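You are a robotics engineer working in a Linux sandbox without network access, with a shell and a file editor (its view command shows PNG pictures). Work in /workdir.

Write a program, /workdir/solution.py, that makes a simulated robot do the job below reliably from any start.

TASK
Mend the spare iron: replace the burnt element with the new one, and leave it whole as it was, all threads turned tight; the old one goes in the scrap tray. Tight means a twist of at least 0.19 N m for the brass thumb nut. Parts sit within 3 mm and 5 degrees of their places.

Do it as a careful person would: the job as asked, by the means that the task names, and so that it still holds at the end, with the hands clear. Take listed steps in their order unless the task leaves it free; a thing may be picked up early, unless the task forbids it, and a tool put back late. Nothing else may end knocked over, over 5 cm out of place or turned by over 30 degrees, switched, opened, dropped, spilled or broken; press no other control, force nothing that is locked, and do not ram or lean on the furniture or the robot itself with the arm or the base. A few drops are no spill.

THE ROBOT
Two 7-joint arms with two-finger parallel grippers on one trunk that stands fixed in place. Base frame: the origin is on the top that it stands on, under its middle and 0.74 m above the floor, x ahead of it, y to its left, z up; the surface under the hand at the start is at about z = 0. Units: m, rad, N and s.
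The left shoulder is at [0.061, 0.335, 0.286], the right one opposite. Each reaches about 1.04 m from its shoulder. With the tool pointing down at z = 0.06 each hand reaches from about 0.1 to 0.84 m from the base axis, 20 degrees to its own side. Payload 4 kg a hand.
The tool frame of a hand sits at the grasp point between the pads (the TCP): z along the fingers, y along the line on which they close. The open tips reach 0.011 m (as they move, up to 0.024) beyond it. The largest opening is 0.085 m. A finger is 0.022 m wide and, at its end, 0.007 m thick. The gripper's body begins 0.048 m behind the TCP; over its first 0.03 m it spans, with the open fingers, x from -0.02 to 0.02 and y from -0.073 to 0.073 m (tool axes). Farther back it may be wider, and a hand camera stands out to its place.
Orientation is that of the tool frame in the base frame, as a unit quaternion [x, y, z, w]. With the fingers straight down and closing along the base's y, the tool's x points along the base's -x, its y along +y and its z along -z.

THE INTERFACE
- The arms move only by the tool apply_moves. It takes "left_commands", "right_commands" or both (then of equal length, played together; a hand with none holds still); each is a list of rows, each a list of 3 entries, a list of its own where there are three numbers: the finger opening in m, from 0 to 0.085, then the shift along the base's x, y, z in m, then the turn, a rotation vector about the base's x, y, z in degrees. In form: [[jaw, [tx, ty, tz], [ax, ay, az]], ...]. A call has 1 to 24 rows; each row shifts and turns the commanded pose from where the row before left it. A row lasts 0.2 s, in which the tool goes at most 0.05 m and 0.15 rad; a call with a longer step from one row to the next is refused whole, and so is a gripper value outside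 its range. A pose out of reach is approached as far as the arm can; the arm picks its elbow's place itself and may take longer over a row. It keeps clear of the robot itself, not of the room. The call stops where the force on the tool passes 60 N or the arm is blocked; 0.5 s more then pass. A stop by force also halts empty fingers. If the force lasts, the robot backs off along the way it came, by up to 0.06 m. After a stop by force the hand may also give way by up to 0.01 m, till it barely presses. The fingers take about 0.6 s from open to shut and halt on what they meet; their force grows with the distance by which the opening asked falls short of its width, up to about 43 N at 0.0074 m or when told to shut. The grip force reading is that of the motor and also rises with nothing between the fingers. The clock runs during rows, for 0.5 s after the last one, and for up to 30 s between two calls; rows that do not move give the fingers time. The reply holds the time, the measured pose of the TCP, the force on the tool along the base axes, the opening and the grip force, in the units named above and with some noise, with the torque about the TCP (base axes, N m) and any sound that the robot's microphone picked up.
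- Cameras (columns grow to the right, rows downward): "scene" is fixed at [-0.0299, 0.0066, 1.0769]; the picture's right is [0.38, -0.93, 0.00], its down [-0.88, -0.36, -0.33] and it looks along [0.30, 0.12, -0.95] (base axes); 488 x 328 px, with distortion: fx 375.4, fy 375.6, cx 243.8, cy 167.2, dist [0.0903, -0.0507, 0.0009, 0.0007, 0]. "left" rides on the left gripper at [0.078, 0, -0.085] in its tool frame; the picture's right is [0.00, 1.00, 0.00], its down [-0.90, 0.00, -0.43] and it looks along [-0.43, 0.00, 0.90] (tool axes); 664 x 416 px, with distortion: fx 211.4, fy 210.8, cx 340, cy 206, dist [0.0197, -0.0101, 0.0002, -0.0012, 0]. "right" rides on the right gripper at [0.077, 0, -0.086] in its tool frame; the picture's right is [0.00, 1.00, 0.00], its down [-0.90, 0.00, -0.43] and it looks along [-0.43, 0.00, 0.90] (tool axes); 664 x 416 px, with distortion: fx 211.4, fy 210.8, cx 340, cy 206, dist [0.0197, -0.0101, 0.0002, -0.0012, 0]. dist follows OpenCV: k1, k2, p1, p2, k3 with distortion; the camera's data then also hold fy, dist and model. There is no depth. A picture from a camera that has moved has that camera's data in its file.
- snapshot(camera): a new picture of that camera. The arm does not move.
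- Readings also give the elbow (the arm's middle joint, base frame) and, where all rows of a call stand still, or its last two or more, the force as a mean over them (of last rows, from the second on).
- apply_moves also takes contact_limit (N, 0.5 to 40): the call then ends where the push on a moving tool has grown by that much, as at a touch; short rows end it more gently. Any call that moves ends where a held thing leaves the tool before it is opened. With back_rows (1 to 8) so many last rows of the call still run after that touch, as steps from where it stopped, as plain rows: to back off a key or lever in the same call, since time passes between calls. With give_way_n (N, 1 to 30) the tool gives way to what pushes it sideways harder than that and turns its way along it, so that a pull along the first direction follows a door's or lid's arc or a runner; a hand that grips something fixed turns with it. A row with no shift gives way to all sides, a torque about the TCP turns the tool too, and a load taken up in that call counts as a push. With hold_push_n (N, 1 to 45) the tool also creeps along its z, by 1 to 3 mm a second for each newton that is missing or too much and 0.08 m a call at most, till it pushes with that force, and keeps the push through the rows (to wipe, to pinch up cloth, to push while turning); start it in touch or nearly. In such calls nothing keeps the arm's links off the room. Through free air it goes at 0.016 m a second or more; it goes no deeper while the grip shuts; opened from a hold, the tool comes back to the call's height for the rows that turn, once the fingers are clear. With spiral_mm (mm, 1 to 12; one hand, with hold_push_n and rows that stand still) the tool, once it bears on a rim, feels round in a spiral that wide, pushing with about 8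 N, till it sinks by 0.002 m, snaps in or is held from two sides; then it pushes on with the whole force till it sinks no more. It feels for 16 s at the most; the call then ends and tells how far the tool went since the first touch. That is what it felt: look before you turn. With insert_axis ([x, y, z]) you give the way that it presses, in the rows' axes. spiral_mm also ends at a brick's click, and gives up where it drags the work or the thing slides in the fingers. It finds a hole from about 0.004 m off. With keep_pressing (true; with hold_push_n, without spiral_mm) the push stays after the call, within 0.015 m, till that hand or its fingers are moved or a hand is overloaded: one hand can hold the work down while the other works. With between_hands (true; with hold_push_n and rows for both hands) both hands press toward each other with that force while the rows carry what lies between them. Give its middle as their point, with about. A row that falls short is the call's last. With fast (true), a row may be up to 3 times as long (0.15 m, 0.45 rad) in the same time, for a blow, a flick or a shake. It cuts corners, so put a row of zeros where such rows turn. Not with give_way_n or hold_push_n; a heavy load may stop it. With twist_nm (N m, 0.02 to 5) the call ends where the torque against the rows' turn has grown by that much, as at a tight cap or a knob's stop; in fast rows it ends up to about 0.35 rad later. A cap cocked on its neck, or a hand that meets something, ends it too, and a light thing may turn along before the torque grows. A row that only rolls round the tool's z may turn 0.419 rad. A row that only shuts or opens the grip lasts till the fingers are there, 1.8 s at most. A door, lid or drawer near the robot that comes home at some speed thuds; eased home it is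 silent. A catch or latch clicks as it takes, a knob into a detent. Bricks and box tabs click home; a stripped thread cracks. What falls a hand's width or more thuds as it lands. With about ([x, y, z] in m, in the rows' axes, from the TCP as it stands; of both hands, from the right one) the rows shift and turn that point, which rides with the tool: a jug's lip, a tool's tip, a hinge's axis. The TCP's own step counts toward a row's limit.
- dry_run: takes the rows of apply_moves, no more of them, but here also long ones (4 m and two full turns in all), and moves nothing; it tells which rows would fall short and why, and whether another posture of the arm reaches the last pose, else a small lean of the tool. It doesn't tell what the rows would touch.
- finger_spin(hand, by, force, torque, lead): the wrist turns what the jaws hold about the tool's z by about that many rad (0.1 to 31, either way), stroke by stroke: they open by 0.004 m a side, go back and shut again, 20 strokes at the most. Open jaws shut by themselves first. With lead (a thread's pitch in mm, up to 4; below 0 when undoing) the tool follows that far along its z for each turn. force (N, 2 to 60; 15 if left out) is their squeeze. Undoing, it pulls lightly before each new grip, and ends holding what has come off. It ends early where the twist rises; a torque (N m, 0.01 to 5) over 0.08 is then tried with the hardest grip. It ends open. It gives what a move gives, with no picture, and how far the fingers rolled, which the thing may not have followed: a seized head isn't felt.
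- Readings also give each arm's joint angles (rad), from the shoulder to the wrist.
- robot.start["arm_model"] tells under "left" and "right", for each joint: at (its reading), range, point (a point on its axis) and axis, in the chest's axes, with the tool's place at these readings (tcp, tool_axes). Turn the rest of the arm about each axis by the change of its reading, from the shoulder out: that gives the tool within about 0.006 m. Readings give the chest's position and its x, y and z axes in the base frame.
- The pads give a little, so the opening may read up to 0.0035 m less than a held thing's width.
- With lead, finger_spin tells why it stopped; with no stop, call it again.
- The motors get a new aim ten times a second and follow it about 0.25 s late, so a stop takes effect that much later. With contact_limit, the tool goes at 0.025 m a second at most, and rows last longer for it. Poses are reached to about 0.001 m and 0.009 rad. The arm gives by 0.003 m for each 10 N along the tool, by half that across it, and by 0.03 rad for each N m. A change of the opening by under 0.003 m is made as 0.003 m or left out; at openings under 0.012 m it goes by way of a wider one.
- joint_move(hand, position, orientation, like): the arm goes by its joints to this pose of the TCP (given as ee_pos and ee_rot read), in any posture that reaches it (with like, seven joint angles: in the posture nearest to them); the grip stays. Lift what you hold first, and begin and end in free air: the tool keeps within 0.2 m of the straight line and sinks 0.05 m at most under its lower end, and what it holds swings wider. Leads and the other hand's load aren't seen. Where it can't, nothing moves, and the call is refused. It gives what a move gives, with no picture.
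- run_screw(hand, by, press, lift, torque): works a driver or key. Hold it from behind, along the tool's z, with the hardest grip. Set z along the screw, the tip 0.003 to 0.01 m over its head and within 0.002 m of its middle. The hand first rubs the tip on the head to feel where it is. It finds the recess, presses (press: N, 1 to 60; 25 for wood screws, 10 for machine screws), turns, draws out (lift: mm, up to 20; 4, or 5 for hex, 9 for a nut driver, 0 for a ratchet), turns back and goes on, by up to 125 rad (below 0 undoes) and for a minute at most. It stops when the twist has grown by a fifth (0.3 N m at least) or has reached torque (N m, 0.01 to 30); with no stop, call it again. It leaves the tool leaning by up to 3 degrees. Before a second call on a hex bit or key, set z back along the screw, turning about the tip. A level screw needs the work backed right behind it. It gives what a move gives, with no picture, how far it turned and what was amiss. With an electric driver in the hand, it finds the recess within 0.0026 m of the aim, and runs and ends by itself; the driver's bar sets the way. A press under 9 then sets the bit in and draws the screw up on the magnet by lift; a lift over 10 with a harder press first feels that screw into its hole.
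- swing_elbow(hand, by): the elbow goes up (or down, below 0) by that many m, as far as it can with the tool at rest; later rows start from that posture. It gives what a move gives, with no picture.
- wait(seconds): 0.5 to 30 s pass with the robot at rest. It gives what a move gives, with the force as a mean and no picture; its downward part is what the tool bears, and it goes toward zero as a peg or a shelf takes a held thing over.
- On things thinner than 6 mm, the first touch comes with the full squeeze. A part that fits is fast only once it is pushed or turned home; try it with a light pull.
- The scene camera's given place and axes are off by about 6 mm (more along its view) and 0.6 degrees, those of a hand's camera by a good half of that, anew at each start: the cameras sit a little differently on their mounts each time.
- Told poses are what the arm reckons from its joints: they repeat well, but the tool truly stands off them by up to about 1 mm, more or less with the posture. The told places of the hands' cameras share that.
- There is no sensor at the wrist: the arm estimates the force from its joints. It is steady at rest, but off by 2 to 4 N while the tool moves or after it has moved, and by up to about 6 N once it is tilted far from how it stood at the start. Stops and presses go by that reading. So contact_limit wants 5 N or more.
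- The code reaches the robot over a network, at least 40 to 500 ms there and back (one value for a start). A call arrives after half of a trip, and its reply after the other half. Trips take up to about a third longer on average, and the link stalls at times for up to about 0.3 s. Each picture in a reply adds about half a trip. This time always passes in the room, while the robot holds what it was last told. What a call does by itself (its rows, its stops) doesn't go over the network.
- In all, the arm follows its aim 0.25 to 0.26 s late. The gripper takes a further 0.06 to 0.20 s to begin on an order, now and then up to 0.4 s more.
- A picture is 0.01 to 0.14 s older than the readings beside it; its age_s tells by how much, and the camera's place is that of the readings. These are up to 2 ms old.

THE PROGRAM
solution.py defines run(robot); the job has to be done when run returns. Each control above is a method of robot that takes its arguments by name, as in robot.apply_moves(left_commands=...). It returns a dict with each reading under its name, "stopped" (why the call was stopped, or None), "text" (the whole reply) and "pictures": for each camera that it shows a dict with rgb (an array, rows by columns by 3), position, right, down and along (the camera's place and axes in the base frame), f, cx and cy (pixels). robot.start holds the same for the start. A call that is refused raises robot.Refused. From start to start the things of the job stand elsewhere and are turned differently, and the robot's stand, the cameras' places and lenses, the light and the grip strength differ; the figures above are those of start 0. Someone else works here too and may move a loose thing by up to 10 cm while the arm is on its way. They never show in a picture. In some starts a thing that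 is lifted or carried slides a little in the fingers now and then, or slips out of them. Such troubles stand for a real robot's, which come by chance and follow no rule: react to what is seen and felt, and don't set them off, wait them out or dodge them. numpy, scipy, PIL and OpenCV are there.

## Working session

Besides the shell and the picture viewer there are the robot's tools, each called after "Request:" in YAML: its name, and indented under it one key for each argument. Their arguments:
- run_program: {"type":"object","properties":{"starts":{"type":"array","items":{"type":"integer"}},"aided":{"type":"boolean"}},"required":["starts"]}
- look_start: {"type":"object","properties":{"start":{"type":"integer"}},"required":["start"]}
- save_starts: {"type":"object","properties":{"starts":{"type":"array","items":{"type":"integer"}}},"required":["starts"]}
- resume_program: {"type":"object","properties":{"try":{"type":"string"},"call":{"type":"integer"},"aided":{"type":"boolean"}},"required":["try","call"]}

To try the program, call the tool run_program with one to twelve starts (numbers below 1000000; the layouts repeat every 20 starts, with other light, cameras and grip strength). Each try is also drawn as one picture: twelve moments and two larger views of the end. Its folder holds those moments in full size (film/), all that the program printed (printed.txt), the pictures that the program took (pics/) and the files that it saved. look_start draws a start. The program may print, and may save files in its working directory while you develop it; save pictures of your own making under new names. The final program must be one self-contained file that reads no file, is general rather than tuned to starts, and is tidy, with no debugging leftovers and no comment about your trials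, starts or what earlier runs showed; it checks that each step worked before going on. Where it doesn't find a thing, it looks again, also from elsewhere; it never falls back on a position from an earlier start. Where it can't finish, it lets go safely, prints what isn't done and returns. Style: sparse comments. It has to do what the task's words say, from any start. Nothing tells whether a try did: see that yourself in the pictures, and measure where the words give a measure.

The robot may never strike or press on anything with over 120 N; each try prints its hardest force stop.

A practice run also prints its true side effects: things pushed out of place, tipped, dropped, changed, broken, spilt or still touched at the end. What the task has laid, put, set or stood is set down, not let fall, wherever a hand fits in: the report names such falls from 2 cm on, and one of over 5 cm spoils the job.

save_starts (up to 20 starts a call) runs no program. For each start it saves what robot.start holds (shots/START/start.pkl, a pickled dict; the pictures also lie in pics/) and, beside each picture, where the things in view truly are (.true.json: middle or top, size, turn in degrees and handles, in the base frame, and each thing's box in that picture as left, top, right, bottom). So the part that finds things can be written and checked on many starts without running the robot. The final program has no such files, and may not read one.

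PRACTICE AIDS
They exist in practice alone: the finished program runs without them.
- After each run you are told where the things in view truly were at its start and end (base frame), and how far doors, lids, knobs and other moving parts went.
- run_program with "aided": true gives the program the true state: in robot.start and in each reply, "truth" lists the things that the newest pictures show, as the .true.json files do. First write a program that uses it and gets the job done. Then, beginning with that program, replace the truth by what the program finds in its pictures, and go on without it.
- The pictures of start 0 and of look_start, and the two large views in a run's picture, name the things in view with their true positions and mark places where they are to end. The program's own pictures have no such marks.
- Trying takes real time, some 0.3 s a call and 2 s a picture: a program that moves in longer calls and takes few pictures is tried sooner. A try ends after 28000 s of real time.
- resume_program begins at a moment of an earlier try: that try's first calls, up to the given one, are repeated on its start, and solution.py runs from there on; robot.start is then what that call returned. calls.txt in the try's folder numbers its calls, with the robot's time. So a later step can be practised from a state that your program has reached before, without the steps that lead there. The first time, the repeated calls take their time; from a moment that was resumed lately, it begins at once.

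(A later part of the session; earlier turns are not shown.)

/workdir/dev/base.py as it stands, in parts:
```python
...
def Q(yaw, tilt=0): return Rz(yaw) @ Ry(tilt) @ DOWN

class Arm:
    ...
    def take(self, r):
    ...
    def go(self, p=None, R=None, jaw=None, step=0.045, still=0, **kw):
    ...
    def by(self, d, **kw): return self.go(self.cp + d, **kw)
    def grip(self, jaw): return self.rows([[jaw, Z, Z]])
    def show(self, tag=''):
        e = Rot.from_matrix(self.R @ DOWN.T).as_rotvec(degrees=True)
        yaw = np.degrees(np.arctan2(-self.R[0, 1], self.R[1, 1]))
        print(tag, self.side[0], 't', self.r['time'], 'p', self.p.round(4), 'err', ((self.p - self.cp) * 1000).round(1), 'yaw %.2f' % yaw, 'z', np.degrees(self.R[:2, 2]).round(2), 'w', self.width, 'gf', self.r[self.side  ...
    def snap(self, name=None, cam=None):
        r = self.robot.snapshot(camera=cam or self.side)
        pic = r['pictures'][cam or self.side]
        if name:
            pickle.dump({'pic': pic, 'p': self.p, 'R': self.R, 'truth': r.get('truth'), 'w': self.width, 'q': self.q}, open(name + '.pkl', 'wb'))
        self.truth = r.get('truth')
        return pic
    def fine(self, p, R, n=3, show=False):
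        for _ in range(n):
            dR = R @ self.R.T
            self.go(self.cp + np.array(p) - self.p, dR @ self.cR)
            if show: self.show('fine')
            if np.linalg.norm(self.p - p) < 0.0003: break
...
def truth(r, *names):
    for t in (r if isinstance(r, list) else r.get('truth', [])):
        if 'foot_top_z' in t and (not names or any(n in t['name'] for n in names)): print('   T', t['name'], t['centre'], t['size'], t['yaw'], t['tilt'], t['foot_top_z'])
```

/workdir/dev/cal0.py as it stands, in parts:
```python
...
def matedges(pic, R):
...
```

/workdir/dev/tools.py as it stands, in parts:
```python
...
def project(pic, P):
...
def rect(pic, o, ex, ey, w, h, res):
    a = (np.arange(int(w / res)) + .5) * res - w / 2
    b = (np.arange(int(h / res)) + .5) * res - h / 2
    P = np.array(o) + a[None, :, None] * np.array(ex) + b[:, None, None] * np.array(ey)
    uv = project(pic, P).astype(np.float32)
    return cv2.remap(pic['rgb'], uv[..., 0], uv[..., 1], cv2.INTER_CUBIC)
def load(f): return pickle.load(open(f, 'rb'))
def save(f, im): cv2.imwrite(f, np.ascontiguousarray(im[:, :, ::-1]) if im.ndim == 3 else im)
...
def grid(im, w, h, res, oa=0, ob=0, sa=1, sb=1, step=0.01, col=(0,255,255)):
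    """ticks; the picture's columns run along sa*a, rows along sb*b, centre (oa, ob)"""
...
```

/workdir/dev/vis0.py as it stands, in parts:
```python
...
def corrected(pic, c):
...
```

```bash
cd /workdir; cat > dev/cal1.py <<'EOF'
import sys; sys.path.insert(0,'dev')
from vis0 import *
from cal0 import matedges
def corr(pic, c):
    p = corrected(pic, c[:6])
    R = Rot.from_rotvec(c[9:12]).as_matrix(); o = np.array([0.28, 0.07, 0])
    p['position'] = R @ (p['position'] - o) + o + c[6:9]
    for k in ('right', 'down', 'along'): p[k] = R @ p[k]
    return p
def calib(files, usefacing=False):
    D = [load(f) for f in files]
    c = np.zeros(12)
    for R in (16, 8, 4, 4):
        obs = [matedges(corr(d['pic'], c), R) for d in D]
        use = [tuple(x[~o[3]] for x in o) for o in obs]
        f = lambda c: np.concatenate([((project(corr(d['pic'], c), o[0]) - o[1]) * o[2]).sum(1) for d, o in zip(D, use)] + [c[6:9] / 0.002, c[9:] / 0.003])
        c = least_squares(f, c, loss='cauchy', f_scale=R / 8).x
    print('deg', np.degrees(c[:3]), 'mm', c[3:6] * 1000, 'base', c[6:9] * 1000, np.degrees(c[9:]))
    for fn, d, o in zip(files, D, obs):
        r = ((project(corr(d['pic'], c), o[0]) - o[1]) * o[2]).sum(1)
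        if len(r): print(fn, len(r), 'mad %.2f' % np.median(abs(r)), 'far %.2f' % np.median(r[~o[3]]) if (~o[3]).any() else '', 'near %.2f' % np.median(r[o[3]]) if o[3].any() else '')
    return c
if __name__ == '__main__':
    Lf = [f'runs/003_start0/{n}.pkl' for n in ('top180','side0','side1','n1L')] + [f'runs/007_start0/{n}.pkl' for n in ('nutup2','cover0','cover1')] + [f'runs/009_start0/{n}.pkl' for n in ('c_pre','c_grip','c_away','c_table','p0','p1','p2','p3','p4')]
    c = calib(Lf); np.save('dev/cL0.npy', c)
    Rf = [f'runs/002_start0/{n}.pkl' for n in ('iron0','iron1','iron2','el0','el1')] + [f'runs/003_start0/{n}.pkl' for n in ('n0','n1','n2','n3')] + ['runs/007_start0/nutup.pkl','runs/007_start0/nuttable.pkl']
    c = calib(Rf); np.save('dev/cR0.npy', c)
    c = np.load('dev/cL0.npy')
    out = []
    for n, z in (('p1', 0.031), ('p1', 0.049)):
        p = corr(load(f'runs/009_start0/{n}.pkl')['pic'], c)
        out.append(grid(rect(p, [0.28, 0.072, z], [0, 1, 0], [1, 0, 0], 0.27, 0.13, 0.0002), 0.27, 0.13, 0.0002, 0.072, 0.28))
    p = corr(load(f'runs/009_start0/p4.pkl')['pic'], c)
    out.append(grid(rect(p, [0.28, 0.072, 0.045], [0, 1, 0], [0, 0, -1], 0.27, 0.06, 0.0002), 0.27, 0.06, 0.0002, 0.072, 0.045, 1, -1))
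    save('v/a.png', (255 * (np.vstack(out) / 255.) ** 0.7).astype(np.uint8))
EOF
python3 dev/cal1.py
```

```text
deg [0.0003 0.1687 0.2101] mm [0.1775 5.8106 4.5547] base [-1.7541  0.6131  1.6777] [ 0.0418  0.1953 -0.1317]
runs/003_start0/top180.pkl 176 mad 0.32 far 0.25 near -0.37
runs/003_start0/side0.pkl 109 mad 0.53 far 0.10 near 0.61
runs/003_start0/side1.pkl 76 mad 1.39 far -0.24 near 1.50
runs/003_start0/n1L.pkl 118 mad 0.47 far 0.24 near 0.47
runs/007_start0/nutup2.pkl 135 mad 0.14 far -0.13 
runs/007_start0/cover0.pkl 218 mad 0.13 far 0.12 
runs/007_start0/cover1.pkl 204 mad 0.15 far 0.15 
runs/009_start0/c_pre.pkl 166 mad 0.13 far 0.07 
runs/009_start0/c_grip.pkl 123 mad 0.24 far -0.06 
runs/009_start0/c_away.pkl 114 mad 0.08 far 0.10 near 0.04
runs/009_start0/c_table.pkl 132 mad 0.23 far 0.21 near 0.29
runs/009_start0/p0.pkl 189 mad 0.13 far 0.02 
runs/009_start0/p1.pkl 161 mad 0.18 far -0.07 
runs/009_start0/p2.pkl 194 mad 0.10 far 0.02 
runs/009_start0/p3.pkl 180 mad 0.20 far -0.12 
runs/009_start0/p4.pkl 126 mad 0.13 far -0.12 
deg [-0.6076  0.1806 -0.374 ] mm [ 1.3404 -0.8713 -3.9861] base [ 0.3896 -0.3261  1.157 ] [ 0.0159  0.0043 -0.0221]
runs/002_start0/iron0.pkl 202 mad 0.12 far 0.06 
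runs/002_start0/iron1.pkl 162 mad 0.11 far 0.03 
runs/002_start0/iron2.pkl 152 mad 0.10 far 0.06 
runs/002_start0/el0.pkl 144 mad 0.13 far -0.02 near 1.59
runs/002_start0/el1.pkl 30 mad 0.15 far -0.07 
runs/003_start0/n0.pkl 122 mad 0.11 far 0.10 
runs/003_start0/n1.pkl 88 mad 0.07 far -0.06 
runs/003_start0/n2.pkl 141 mad 0.12 far -0.09 
runs/003_start0/n3.pkl 77 mad 0.05 far 0.03 
runs/007_start0/nutup.pkl 84 mad 0.09 far 0.09 
runs/007_start0/nuttable.pkl 58 mad 0.17 far -0.06 near 2.28
```

View /workdir/v/a.png

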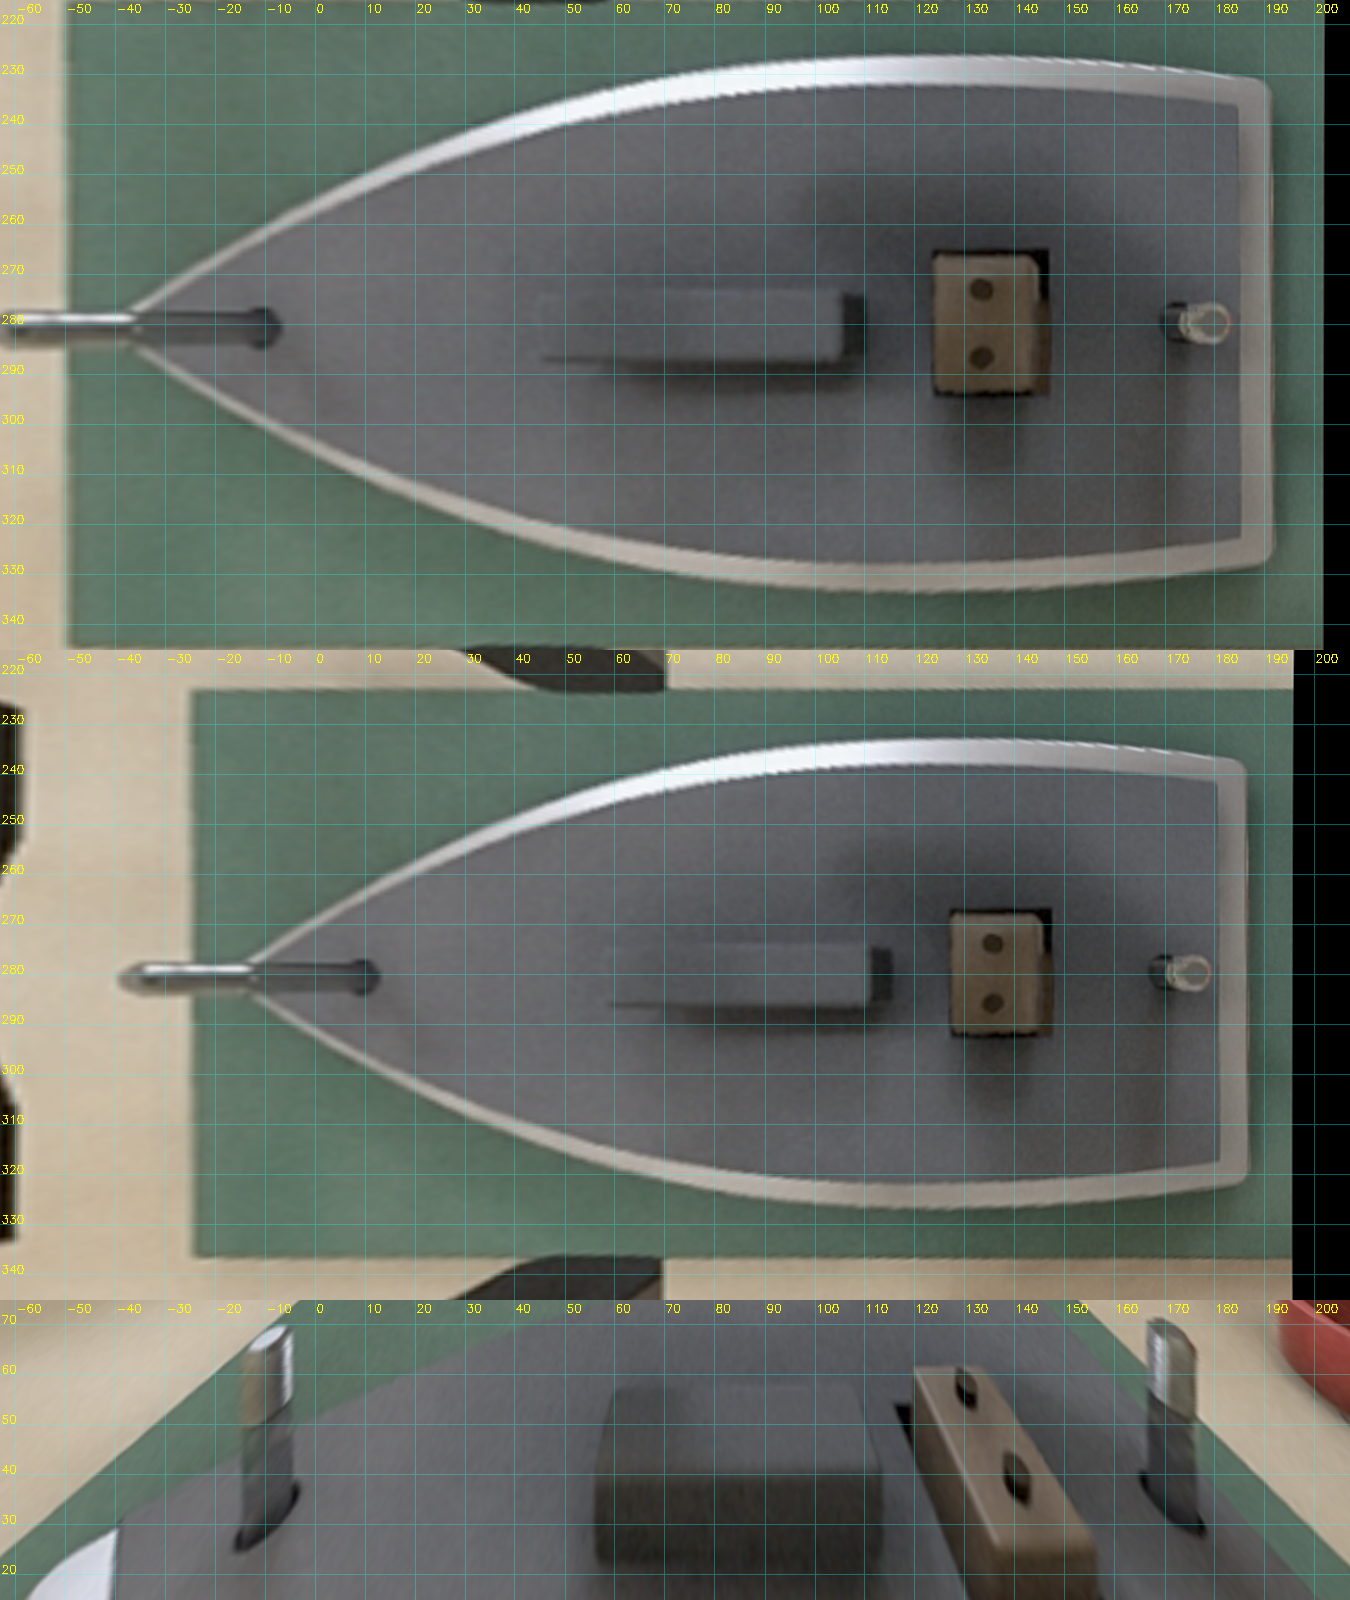

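```bash
cd /workdir; cat > dev/e5.py <<'EOF'
def run(robot):
    L, R = Arm(robot, 'left'), Arm(robot, 'right')
    L.jaw = 0.05
    L.go([0.28, 0.081, 0.15], Q(-90)); L.fine([0.28, 0.081, 0.15], Q(-90))
    L.by([0, 0, -0.035]); L.grip(0.0)
    L.by([0, 0, 0.06], step=0.01)
    L.go([0.44, 0.2, 0.175]); L.go([0.44, 0.2, 0.105])
    r = L.go([0.44, 0.2, 0.08], contact_limit=8, step=0.01)
    L.grip(0.05); L.by([0, 0, 0.05])
    L.go([0.44, 0.2, 0.15], Q(-90, 0), jaw=0.085); L.snap('cv0'); 
    L.go([0.44, 0.12, 0.16], Q(-90, 25)); L.snap('cv1'); 
    L.go([0.42, 0.2, 0.15], Q(-180, 0)); L.snap('cv2'); L.show()
    L.go([0.36, 0.14, 0.15], Q(-180, 25)); L.snap('cv3'); truth(L.truth, 'cover')
    L.go([0.2805, 0.084, 0.12], Q(-90), jaw=0.03); L.fine([0.2805, 0.084, 0.09], Q(-90)); L.snap('pl_pre')
    L.by([0, 0, -0.032]); L.show(); L.grip(0.0); L.show(); L.snap('pl_grip')
    L.by([0, 0, 0.052], step=0.005, still=2); L.show('lift'); truth(L.r, 'plate', 'burnt'); L.snap('pl_up')
    L.go([0.36, 0.084, 0.16]); L.snap('pl_side')
    L.go([0.38, -0.055, 0.16]); L.go([0.44, -0.055, 0.045]); L.snap('pl_hover')
    L.go([0.44, -0.055, 0.02], contact_limit=8, step=0.01); L.show('down')
    L.grip(0.04); L.by([0, 0, 0.06], jaw=0.06); L.snap('pl_table'); truth(L.truth, 'plate', 'burnt')
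    L.go([0.42, -0.07, 0.12], Q(-180, 20), jaw=0.085); L.snap('pl_table2')
    L.go([0.28, 0.08, 0.14], Q(-180, 0)); L.snap('b0')
    L.go([0.28, 0.08, 0.14], Q(-90, 20)); L.snap('b1')
    L.fine([0.2805, 0.1365, 0.09], Q(-90)); L.go(jaw=0.04); L.snap('b_pre')
    L.by([0, 0, -0.039]); L.show(); L.grip(0.0); L.show(); L.snap('b_grip')
    L.by([0, 0, 0.055], step=0.005, still=2); L.show('lift'); truth(L.r, 'sole', 'burnt'); L.snap('b_up')
    L.go([0.20, 0.12, 0.14]); L.snap('b_side'); L.show()
    L.go([0.26, 0.49, 0.14], Q(-71)); L.show(); L.go([0.252, 0.482, 0.045]); L.show()
    L.by([0, 0, -0.02], contact_limit=6, step=0.005); L.show()
    if L.p[2] < 0.04: L.grip(0.04)
    L.by([0, 0, 0.08]); L.snap('b_tray'); truth(L.truth, 'burnt')
    L.go([0.28, 0.1, 0.14], Q(-90, 0), jaw=0.085); L.snap('s0')
    L.go([0.28, 0.06, 0.14], Q(-90, 25)); L.snap('s1')
    L.go([0.26, 0.08, 0.10], Q(-180, -15)); L.snap('s2')
    L.go([0.30, 0.08, 0.13], Q(-180, 10)); L.snap('s3'); truth(L.truth, 'sole')
    L.go([0.35, 0.35, 0.3], Q(-120))
    R.take(robot.swing_elbow(hand='right', by=0.3)); R.cp, R.cR = R.p, R.R; R.show('swung')
    R.go([0.33, -0.24, 0.14], Q(-9, 25), jaw=0.085); R.snap('ne0')
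    R.go([0.36, -0.24, 0.08], Q(-9, 25)); R.snap('ne1')
    R.go([0.34, -0.22, 0.08], Q(-99, 10)); R.snap('ne2')
    R.go([0.30, -0.233, 0.07], Q(-9, 15), jaw=0.04); R.snap('ne3'); R.show()
EOF
cat dev/base.py dev/e5.py > solution.py
```

```text
(no output)
```

Request:
resume_program:
  try: "007_start0"
  call: 99
  aided: true

```text
start 0: the program ran to its end; ended at 370 s after 80 calls; force stops 0; side effects: none; picture: runs/010_start0/film.png
truly, at the start (base frame, m): new element middle [0.344, -0.241, 0.012], turned -9.0 degrees; iron cover middle [0.28, 0.072, 0.072], turned -90.0 degrees; brass thumb nut middle [0.28, 0.173, 0.064], turned -90.0 degrees; brass thumb nut middle [0.28, -0.008, 0.064], turned -90.0 degrees; scrap tray top [0.261, 0.416, 0.004], turned -71.0 degrees; iron leaflet middle [0.615, 0.121, 0.133], turned -92.0 degrees; scrap tray middle [0.261, 0.416, 0.014], turned -71.0 degrees; rubber service mat middle [0.28, 0.07, 0.005], turned -90.0 degrees; soleplate middle [0.28, 0.072, 0.038], turned -90.0 degrees
truly, at the end (base frame, m): new element middle [0.344, -0.241, 0.012], turned -9.0 degrees; pressure plate middle [0.438, -0.067, 0.013], turned -90.0 degrees; iron cover middle [0.44, 0.189, 0.05], turned -90.0 degrees; brass thumb nut middle [0.14, 0.138, 0.007], turned 12.0 degrees; brass thumb nut middle [0.141, -0.118, 0.007], turned 45.0 degrees; burnt element middle [0.273, 0.423, 0.016], turned -71.0 degrees; scrap tray top [0.261, 0.416, 0.004], turned -71.0 degrees; rubber service mat middle [0.28, 0.07, 0.005], turned -90.0 degrees; scrap tray middle [0.261, 0.416, 0.014], turned -71.0 degrees; soleplate middle [0.28, 0.071, 0.038], turned -90.0 degrees; iron leaflet middle [0.615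, 0.121, 0.133], turned -92.0 degrees; striped t-shirt middle [0.218, -0.661, 0.032], its own corners (two of the hem, then the upper outer ends) [[0.139, -0.665, 0.001], [0.211, -0.657, 0.001], [0.267, -0.759, 0.001], [0.163, -0.584, 0.001]], the middle of its top edge [0.302, -0.683, 0.005], 20% lying open
n the row's line, as far along as the tool got 
   T pressure plate [0.438, -0.067, 0.013] [0.222, 0.095, 0.025] -90.0 0 [0.0, 0.025]
   T burnt element [0.28, 0.073, 0.033] [0.222, 0.095, 0.024] -90.0 0 [0.021, 0.045]
   T soleplate [0.28, 0.071, 0.038] [0.247, 0.115, 0.058] -90.0 0 [0.009, 0.067]
 l t 323.8 p [0.2802 0.1363 0.0504] err [-0.2 -0.1 -0.8] yaw -89.67 z [-0.33  0.32] w 0.0405 gf 0.0 F [ 0.7 -0.5  0.4] T [ 0.09  0.01 -0.03] q [ 0.6   0.49 -0.15  2.33  0.22  0.34 -2.52]  
 l t 325.1 p [0.2801 0.1366 0.0507] err [-0.3  0.2 -0.5] yaw -89.84 z [-0.24  0.4 ] w 0.0239 gf 42.9 F [ 0.47 -1.    0.45] T [ 0.14  0.11 -0.03] q [ 0.61  0.49 -0.15  2.33  0.22  0.34 -2.52]  
lift l t 328.8 p [0.2805 0.137  0.1058] err [ 0.1  0.6 -0.4] yaw -89.84 z [-0.24  0.4 ] w 0.0239 gf 42.9 F [-0.1  -0.27 -1.1 ] T [-0.02 -0.23 -0.02] q [ 0.55  0.34 -0.22  2.27  0.14  0.55 -2.44]  
   T burnt element [0.28, 0.074, 0.088] [0.222, 0.095, 0.024] -90.0 0 [0.076, 0.1]
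   T soleplate [0.28, 0.071, 0.038] [0.247, 0.115, 0.058] -90.0 0 [0.009, 0.067]
 l t 330.2 p [0.2    0.1202 0.1394] err [ 0.   0.2 -0.6] yaw -89.84 z [-0.08  0.41] w 0.0239 gf 43.1 F [ 0.4  0.9 -0.8] T [-0.16  0.03 -0.09] q [ 0.74  0.17 -0.28  2.34  0.08  0.65 -2.65]  
 l t 334.8 p [0.2609 0.4897 0.1403] err [ 0.9 -0.3  0.3] yaw -71.20 z [0.16 0.03] w 0.0239 gf 43.1 F [ 0.9  0.3 -0.2] T [-0.12 -0.06 -0.14] q [-0.98  0.18 -0.34  2.33  0.1   0.64 -1.34]  
 l t 336.9 p [0.2526 0.4825 0.0449] err [ 0.6  0.5 -0.1] yaw -71.04 z [ 0.03 -0.16] w 0.0239 gf 42.8 F [ 0.9  0.3 -1.3] T [-0.09  0.01  0.09] q [-0.78  0.47 -0.14  2.49  0.3   0.2  -1.53]  
 l t 338.4 p [0.2529 0.4834 0.0341] err [0. 0. 0.] yaw -71.04 z [ 0.03 -0.16] w 0.0239 gf 42.5 F [ 0.5 -0.2  1.6] T [-0.11  0.   -0.08] q [-0.75  0.51 -0.1   2.5   0.3   0.15 -1.53] stopped in row 4 (left hand): the force on the tool changed by as much as was asked; the commanded pose now lies on the row's line, as far along as the tool got 
   T burnt element [0.273, 0.423, 0.016] [0.222, 0.095, 0.024] -71.0 0 [0.004, 0.028]
   T soleplate [0.28, 0.071, 0.038] [0.247, 0.115, 0.058] -90.0 0 [0.009, 0.067]
swung r t 358.5 p [ 0.2499 -0.2981  0.2554] err [0. 0. 0.] yaw -89.84 z [-0.24 -0.73] w 0.0407 gf 0.0 F [0.8 1.  0.5] T [-0.07  0.27  0.07] q [-1.95  0.3  -2.32  2.2   0.25  1.17  1.08]  
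 r t 369.5 p [ 0.3017 -0.2339  0.0707] err [ 1.7 -0.9  0.7] yaw -8.83 z [-14.74   2.5 ] w 0.0396 gf 0.0 F [0.4 2.1 1.9] T [-0.21  0.02  0.08] q [-0.48  0.82 -1.09  2.19  0.73  0.89  1.89]
```

```bash
cd /workdir; cat runs/010*/printed.txt | cut -c1-330; tail -1 runs/010*/calls.txt;  python3 -c "
import sys; sys.path.insert(0,'dev')
from tools import *
g=lambda n:load(f'runs/010_start0/{n}.pkl')['pic']['rgb'][::-1,::-1]
save('v/a.png',np.vstack([np.hstack([g(i) for i in r]) for r in [('pl_up','pl_table'),('b_up','b_side'),('s0','s2'),('b_tray','ne1')]]))
"
```

```text
 l t 284.6 p [0.4198 0.2    0.1507] err [-0.2 -0.   0.7] yaw -179.89 z [ 0.46 -0.23] w 0.0853 gf 0.1 F [-0.6 -0.6 -0.2] T [ 0.17 -0.26  0.05] q [-0.12  0.45 -0.63  1.95  0.36  0.84 -0.7 ]  
   T iron cover [0.44, 0.189, 0.05] [0.243, 0.111, 0.1] -90.0 0 [0.0, 0.1]
 l t 293.3 p [0.2799 0.0847 0.0575] err [-0.9  0.5  0.3] yaw -89.68 z [-0.08  0.08] w 0.0304 gf 0.0 F [ 0.2  0.7 -0.3] T [-0.17 -0.09 -0.06] q [ 0.74  0.51 -0.12  2.22  0.15  0.42 -2.56]  
 l t 294.6 p [0.2803 0.0845 0.058 ] err [-0.5  0.3  0.8] yaw -89.68 z [0. 0.] w 0.0127 gf 42.8 F [ 0.72 -0.13 -0.9 ] T [-0.08 -0.14 -0.06] q [ 0.74  0.51 -0.12  2.22  0.15  0.42 -2.56]  
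lift l t 298.2 p [0.2805 0.0842 0.1097] err [-0.3 -0.   0.5] yaw -89.68 z [0. 0.] w 0.0127 gf 42.4 F [ 0.06 -0.09 -3.16] T [ 0.06 -0.04 -0.16] q [ 0.72  0.38 -0.15  2.16  0.1   0.61 -2.52]  
   T pressure plate [0.28, 0.073, 0.088] [0.222, 0.095, 0.025] -90.0 0 [0.076, 0.101]
   T burnt element [0.28, 0.073, 0.033] [0.222, 0.095, 0.024] -90.0 0 [0.021, 0.045]
   T soleplate [0.28, 0.071, 0.038] [0.247, 0.115, 0.058] -90.0 0 [0.009, 0.067]
down l t 305.8 p [ 0.4397 -0.0559  0.0341] err [0. 0. 0.] yaw -89.68 z [-0.    0.16] w 0.0127 gf 42.7 F [ 1.3 -0.2 -2.7] T [-0.1  -0.01  0.08] q [ 0.72  0.86 -0.12  1.49  0.13  0.8  -2.47] stopped in row 3 (left hand): the force on the tool changed by as much as was asked; the commanded pose now lies on the row's line, as far al
   T pressure plate [0.438, -0.067, 0.013] [0.222, 0.095, 0.025] -90.0 0 [0.0, 0.025]
   T burnt element [0.28, 0.073, 0.033] [0.222, 0.095, 0.024] -90.0 0 [0.021, 0.045]
   T soleplate [0.28, 0.071, 0.038] [0.247, 0.115, 0.058] -90.0 0 [0.009, 0.067]
 l t 323.8 p [0.2802 0.1363 0.0504] err [-0.2 -0.1 -0.8] yaw -89.67 z [-0.33  0.32] w 0.0405 gf 0.0 F [ 0.7 -0.5  0.4] T [ 0.09  0.01 -0.03] q [ 0.6   0.49 -0.15  2.33  0.22  0.34 -2.52]  
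 l t 325.1 p [0.2801 0.1366 0.0507] err [-0.3  0.2 -0.5] yaw -89.84 z [-0.24  0.4 ] w 0.0239 gf 42.9 F [ 0.47 -1.    0.45] T [ 0.14  0.11 -0.03] q [ 0.61  0.49 -0.15  2.33  0.22  0.34 -2.52]  
lift l t 328.8 p [0.2805 0.137  0.1058] err [ 0.1  0.6 -0.4] yaw -89.84 z [-0.24  0.4 ] w 0.0239 gf 42.9 F [-0.1  -0.27 -1.1 ] T [-0.02 -0.23 -0.02] q [ 0.55  0.34 -0.22  2.27  0.14  0.55 -2.44]  
   T burnt element [0.28, 0.074, 0.088] [0.222, 0.095, 0.024] -90.0 0 [0.076, 0.1]
   T soleplate [0.28, 0.071, 0.038] [0.247, 0.115, 0.058] -90.0 0 [0.009, 0.067]
 l t 330.2 p [0.2    0.1202 0.1394] err [ 0.   0.2 -0.6] yaw -89.84 z [-0.08  0.41] w 0.0239 gf 43.1 F [ 0.4  0.9 -0.8] T [-0.16  0.03 -0.09] q [ 0.74  0.17 -0.28  2.34  0.08  0.65 -2.65]  
 l t 334.8 p [0.2609 0.4897 0.1403] err [ 0.9 -0.3  0.3] yaw -71.20 z [0.16 0.03] w 0.0239 gf 43.1 F [ 0.9  0.3 -0.2] T [-0.12 -0.06 -0.14] q [-0.98  0.18 -0.34  2.33  0.1   0.64 -1.34]  
 l t 336.9 p [0.2526 0.4825 0.0449] err [ 0.6  0.5 -0.1] yaw -71.04 z [ 0.03 -0.16] w 0.0239 gf 42.8 F [ 0.9  0.3 -1.3] T [-0.09  0.01  0.09] q [-0.78  0.47 -0.14  2.49  0.3   0.2  -1.53]  
 l t 338.4 p [0.2529 0.4834 0.0341] err [0. 0. 0.] yaw -71.04 z [ 0.03 -0.16] w 0.0239 gf 42.5 F [ 0.5 -0.2  1.6] T [-0.11  0.   -0.08] q [-0.75  0.51 -0.1   2.5   0.3   0.15 -1.53] stopped in row 4 (left hand): the force on the tool changed by as much as was asked; the commanded pose now lies on the row's line, as far along as 
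   T burnt element [0.273, 0.423, 0.016] [0.222, 0.095, 0.024] -71.0 0 [0.004, 0.028]
   T soleplate [0.28, 0.071, 0.038] [0.247, 0.115, 0.058] -90.0 0 [0.009, 0.067]
swung r t 358.5 p [ 0.2499 -0.2981  0.2554] err [0. 0. 0.] yaw -89.84 z [-0.24 -0.73] w 0.0407 gf 0.0 F [0.8 1.  0.5] T [-0.07  0.27  0.07] q [-1.95  0.3  -2.32  2.2   0.25  1.17  1.08]  
 r t 369.5 p [ 0.3017 -0.2339  0.0707] err [ 1.7 -0.9  0.7] yaw -8.83 z [-14.74   2.5 ] w 0.0396 gf 0.0 F [0.4 2.1 1.9] T [-0.21  0.02  0.08] q [-0.48  0.82 -1.09  2.19  0.73  0.89  1.89]  
179 369.7 s snapshot
```

View /workdir/v/a.png

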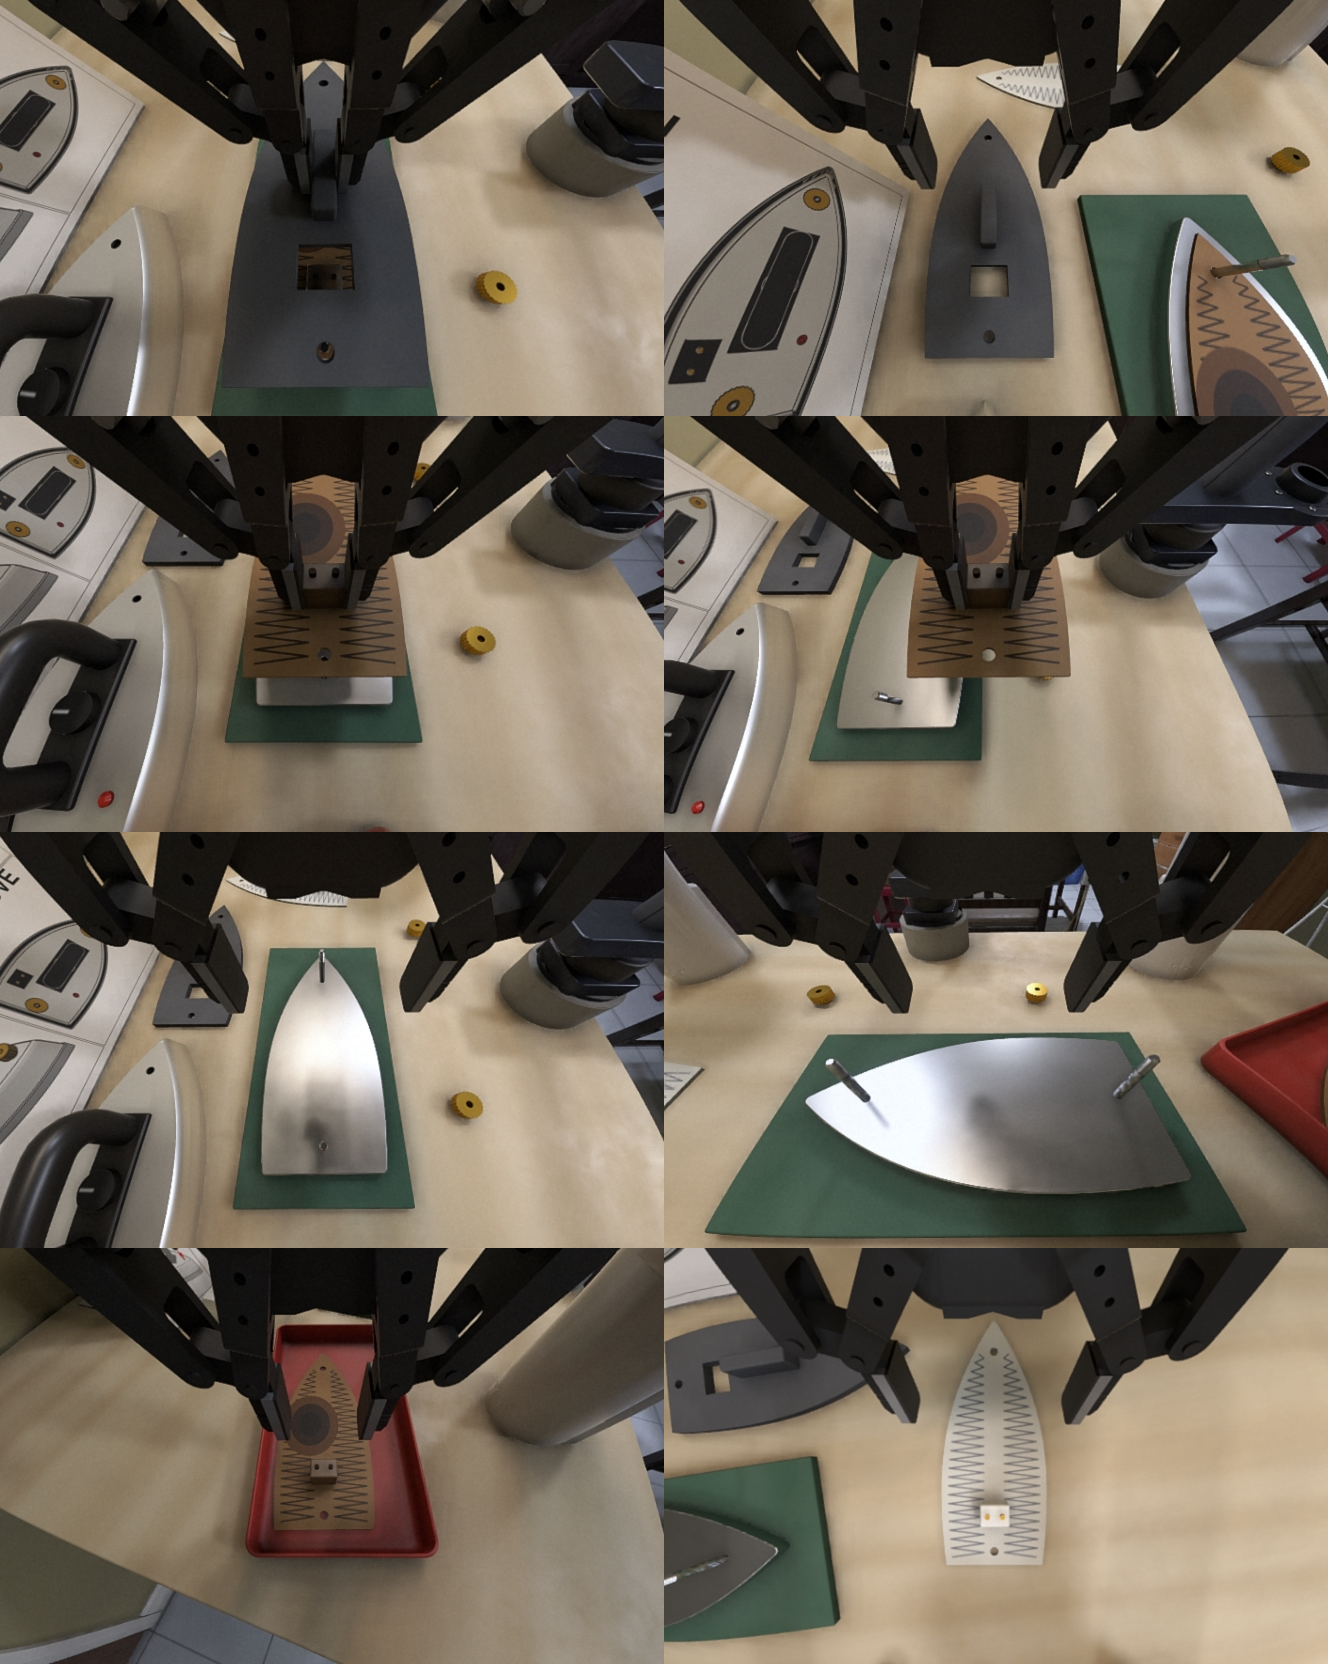

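```bash
cd /workdir; python3 -c "
import pickle
for i in range(20):
    s=pickle.load(open(f'shots/{i}/start.pkl','rb'))
    print(i,s['left_joint angles'],s['right_joint angles'], s['pictures']['left']['dist'], s['pictures']['right']['cx'])
"
cat > dev/m1.py <<'EOF'
import sys; sys.path.insert(0,'dev')
from cal1 import *
Lf = [f'runs/003_start0/{n}.pkl' for n in ('top180','side0')] + [f'runs/009_start0/{n}.pkl' for n in ('c_pre','c_table','p0','p1','p2','p3','p4')] + [f'runs/010_start0/{n}.pkl' for n in ('cv0','cv1','cv2','cv3','b0','b1','s0','s1','s2','s3','pl_table')]
c = calib(Lf); np.save('dev/cL0.npy', c)
Rf = [f'runs/002_start0/{n}.pkl' for n in ('iron0','iron1','iron2','el0','el1')] + [f'runs/003_start0/{n}.pkl' for n in ('n0','n1','n2')] + [f'runs/010_start0/{n}.pkl' for n in ('ne0','ne1','ne3')]
cr = calib(Rf); np.save('dev/cR0.npy', cr)
a = np.radians(-9); ex = np.array([np.cos(a), np.sin(a), 0]); ey = np.array([np.sin(a), -np.cos(a), 0])
out = []
for n in ('ne1', 'ne3'):
    p = corr(load(f'runs/010_start0/{n}.pkl')['pic'], cr)
    out.append(grid(rect(p, [0.344, -0.241, 0.003], ex, ey, 0.24, 0.11, 0.00016), 0.24, 0.11, 0.00016))
save('v/a.png', np.vstack(out))
EOF
python3 dev/m1.py | grep deg
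```

```text
0 [0.124, 0.244, 0.531, 1.625, -0.127, 1.306, -2.716] [0.337, 0.449, -0.389, 1.408, 0.171, 1.318, 2.41] [ 0.0197 -0.0101  0.0002 -0.0012  0.    ] 340.0
1 [0.403, 0.637, -0.293, 0.852, 0.173, 1.676, 2.52] [1.895, -0.621, 1.283, 1.662, 0.595, 1.66, 2.525] [ 0.0197 -0.0101  0.0002 -0.0012  0.    ] 340.0
2 [0.63, 0.866, -0.271, 0.48, 0.211, 1.808, 2.386] [-0.265, 0.375, 0.469, 1.529, -0.175, 1.279, -2.386] [ 0.0197 -0.0101  0.0002 -0.0012  0.    ] 340.0
3 [0.426, 0.419, 0.777, 1.368, -0.291, 1.47, -2.806] [0.583, 0.278, -0.188, 1.525, 0.052, 1.344, 2.367] [ 0.0197 -0.0101  0.0002 -0.0012  0.    ] 340.0
4 [2.019, -0.752, 1.255, 1.719, 0.712, 1.672, 2.358] [0.367, 0.466, -0.365, 1.412, 0.168, 1.293, 2.402] [ 0.0197 -0.0101  0.0002 -0.0012  0.    ] 340.0
5 [2.321, -0.724, 1.197, 1.676, 0.677, 1.733, 2.037] [-0.023, 0.407, -0.744, 1.517, 0.278, 1.328, 2.395] [ 0.0197 -0.0101  0.0002 -0.0012  0.    ] 340.0
6 [-0.051, 0.328, -0.709, 1.428, 0.213, 1.463, 2.487] [-0.433, 0.583, -1.133, 1.468, 0.529, 1.424, 2.431] [ 0.0197 -0.0101  0.0002 -0.0012  0.    ] 340.0
7 [0.656, 0.337, 1.066, 1.538, -0.295, 1.44, -2.717] [-0.005, 0.351, -0.681, 1.447, 0.22, 1.422, 2.464] [ 0.0197 -0.0101  0.0002 -0.0012  0.    ] 340.0
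8 [0.653, 0.476, -0.346, 1.361, 0.159, 1.333, 2.138] [0.339, 0.494, 1.004, 1.452, -0.415, 1.419, -2.47] [ 0.0197 -0.0101  0.0002 -0.0012  0.    ] 340.0
9 [0.106, 0.333, -0.532, 1.421, 0.169, 1.431, 2.503] [-0.686, 0.609, -1.466, 1.435, 0.607, 1.623, 2.421] [ 0.0197 -0.0101  0.0002 -0.0012  0.    ] 340.0
10 [-0.106, 0.265, -0.646, 1.567, 0.162, 1.367, 2.585] [-0.506, 0.531, -1.182, 1.403, 0.489, 1.524, 2.496] [ 0.0197 -0.0101  0.0002 -0.0012  0.    ] 340.0
11 [0.267, 0.223, 0.707, 1.606, -0.147, 1.368, -2.684] [0.846, 0.431, 0.016, 1.477, -0.007, 1.232, 2.311] [ 0.0197 -0.0101  0.0002 -0.0012  0.    ] 340.0
12 [-0.935, 0.51, -1.367, 1.742, 0.517, 1.321, 2.597] [0.447, 0.504, -0.29, 1.408, 0.147, 1.251, 2.393] [ 0.0197 -0.0101  0.0002 -0.0012  0.    ] 340.0
13 [-0.091, 0.23, -0.593, 1.525, 0.129, 1.426, 2.632] [-0.52, 0.517, -1.183, 1.4, 0.478, 1.531, 2.512] [ 0.0197 -0.0101  0.0002 -0.0012  0.    ] 340.0
14 [-0.522, 0.59, -1.216, 1.503, 0.555, 1.433, 2.426] [0.12, 0.44, -0.585, 1.569, 0.253, 1.208, 2.389] [ 0.0197 -0.0101  0.0002 -0.0012  0.    ] 340.0
15 [-0.009, 0.332, -0.66, 1.442, 0.202, 1.436, 2.489] [-0.007, 0.38, -0.653, 1.614, 0.243, 1.227, 2.45] [ 0.0197 -0.0101  0.0002 -0.0012  0.    ] 340.0
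16 [-0.494, 0.45, -1.058, 1.391, 0.389, 1.52, 2.604] [0.157, 0.358, -0.511, 1.395, 0.175, 1.435, 2.478] [ 0.0197 -0.0101  0.0002 -0.0012  0.    ] 340.0
17 [-0.091, 0.374, -0.761, 1.569, 0.264, 1.306, 2.436] [-0.152, 0.309, -0.791, 1.438, 0.216, 1.485, 2.506] [ 0.0197 -0.0101  0.0002 -0.0012  0.    ] 340.0
18 [0.66, 0.49, 1.107, 1.67, -0.457, 1.269, -2.602] [0.658, 0.333, -0.138, 1.553, 0.047, 1.258, 2.339] [ 0.0197 -0.0101  0.0002 -0.0012  0.    ] 340.0
19 [-0.215, 0.483, -0.712, 1.539, 0.328, 1.239, 2.597] [-0.157, 0.316, -0.771, 1.548, 0.222, 1.368, 2.506] [ 0.0197 -0.0101  0.0002 -0.0012  0.    ] 340.0
deg [-0.0389  0.1775  0.2157] mm [0.1729 5.7762 4.2341] base [-1.7343  0.5107  1.3546] [ 0.0631  0.1545 -0.1343]
deg [-0.6733  0.1711 -0.3693] mm [ 1.3746 -1.3628 -3.7285] base [ 0.4819 -0.2825  1.4671] [-0.01    0.056  -0.0263]
```

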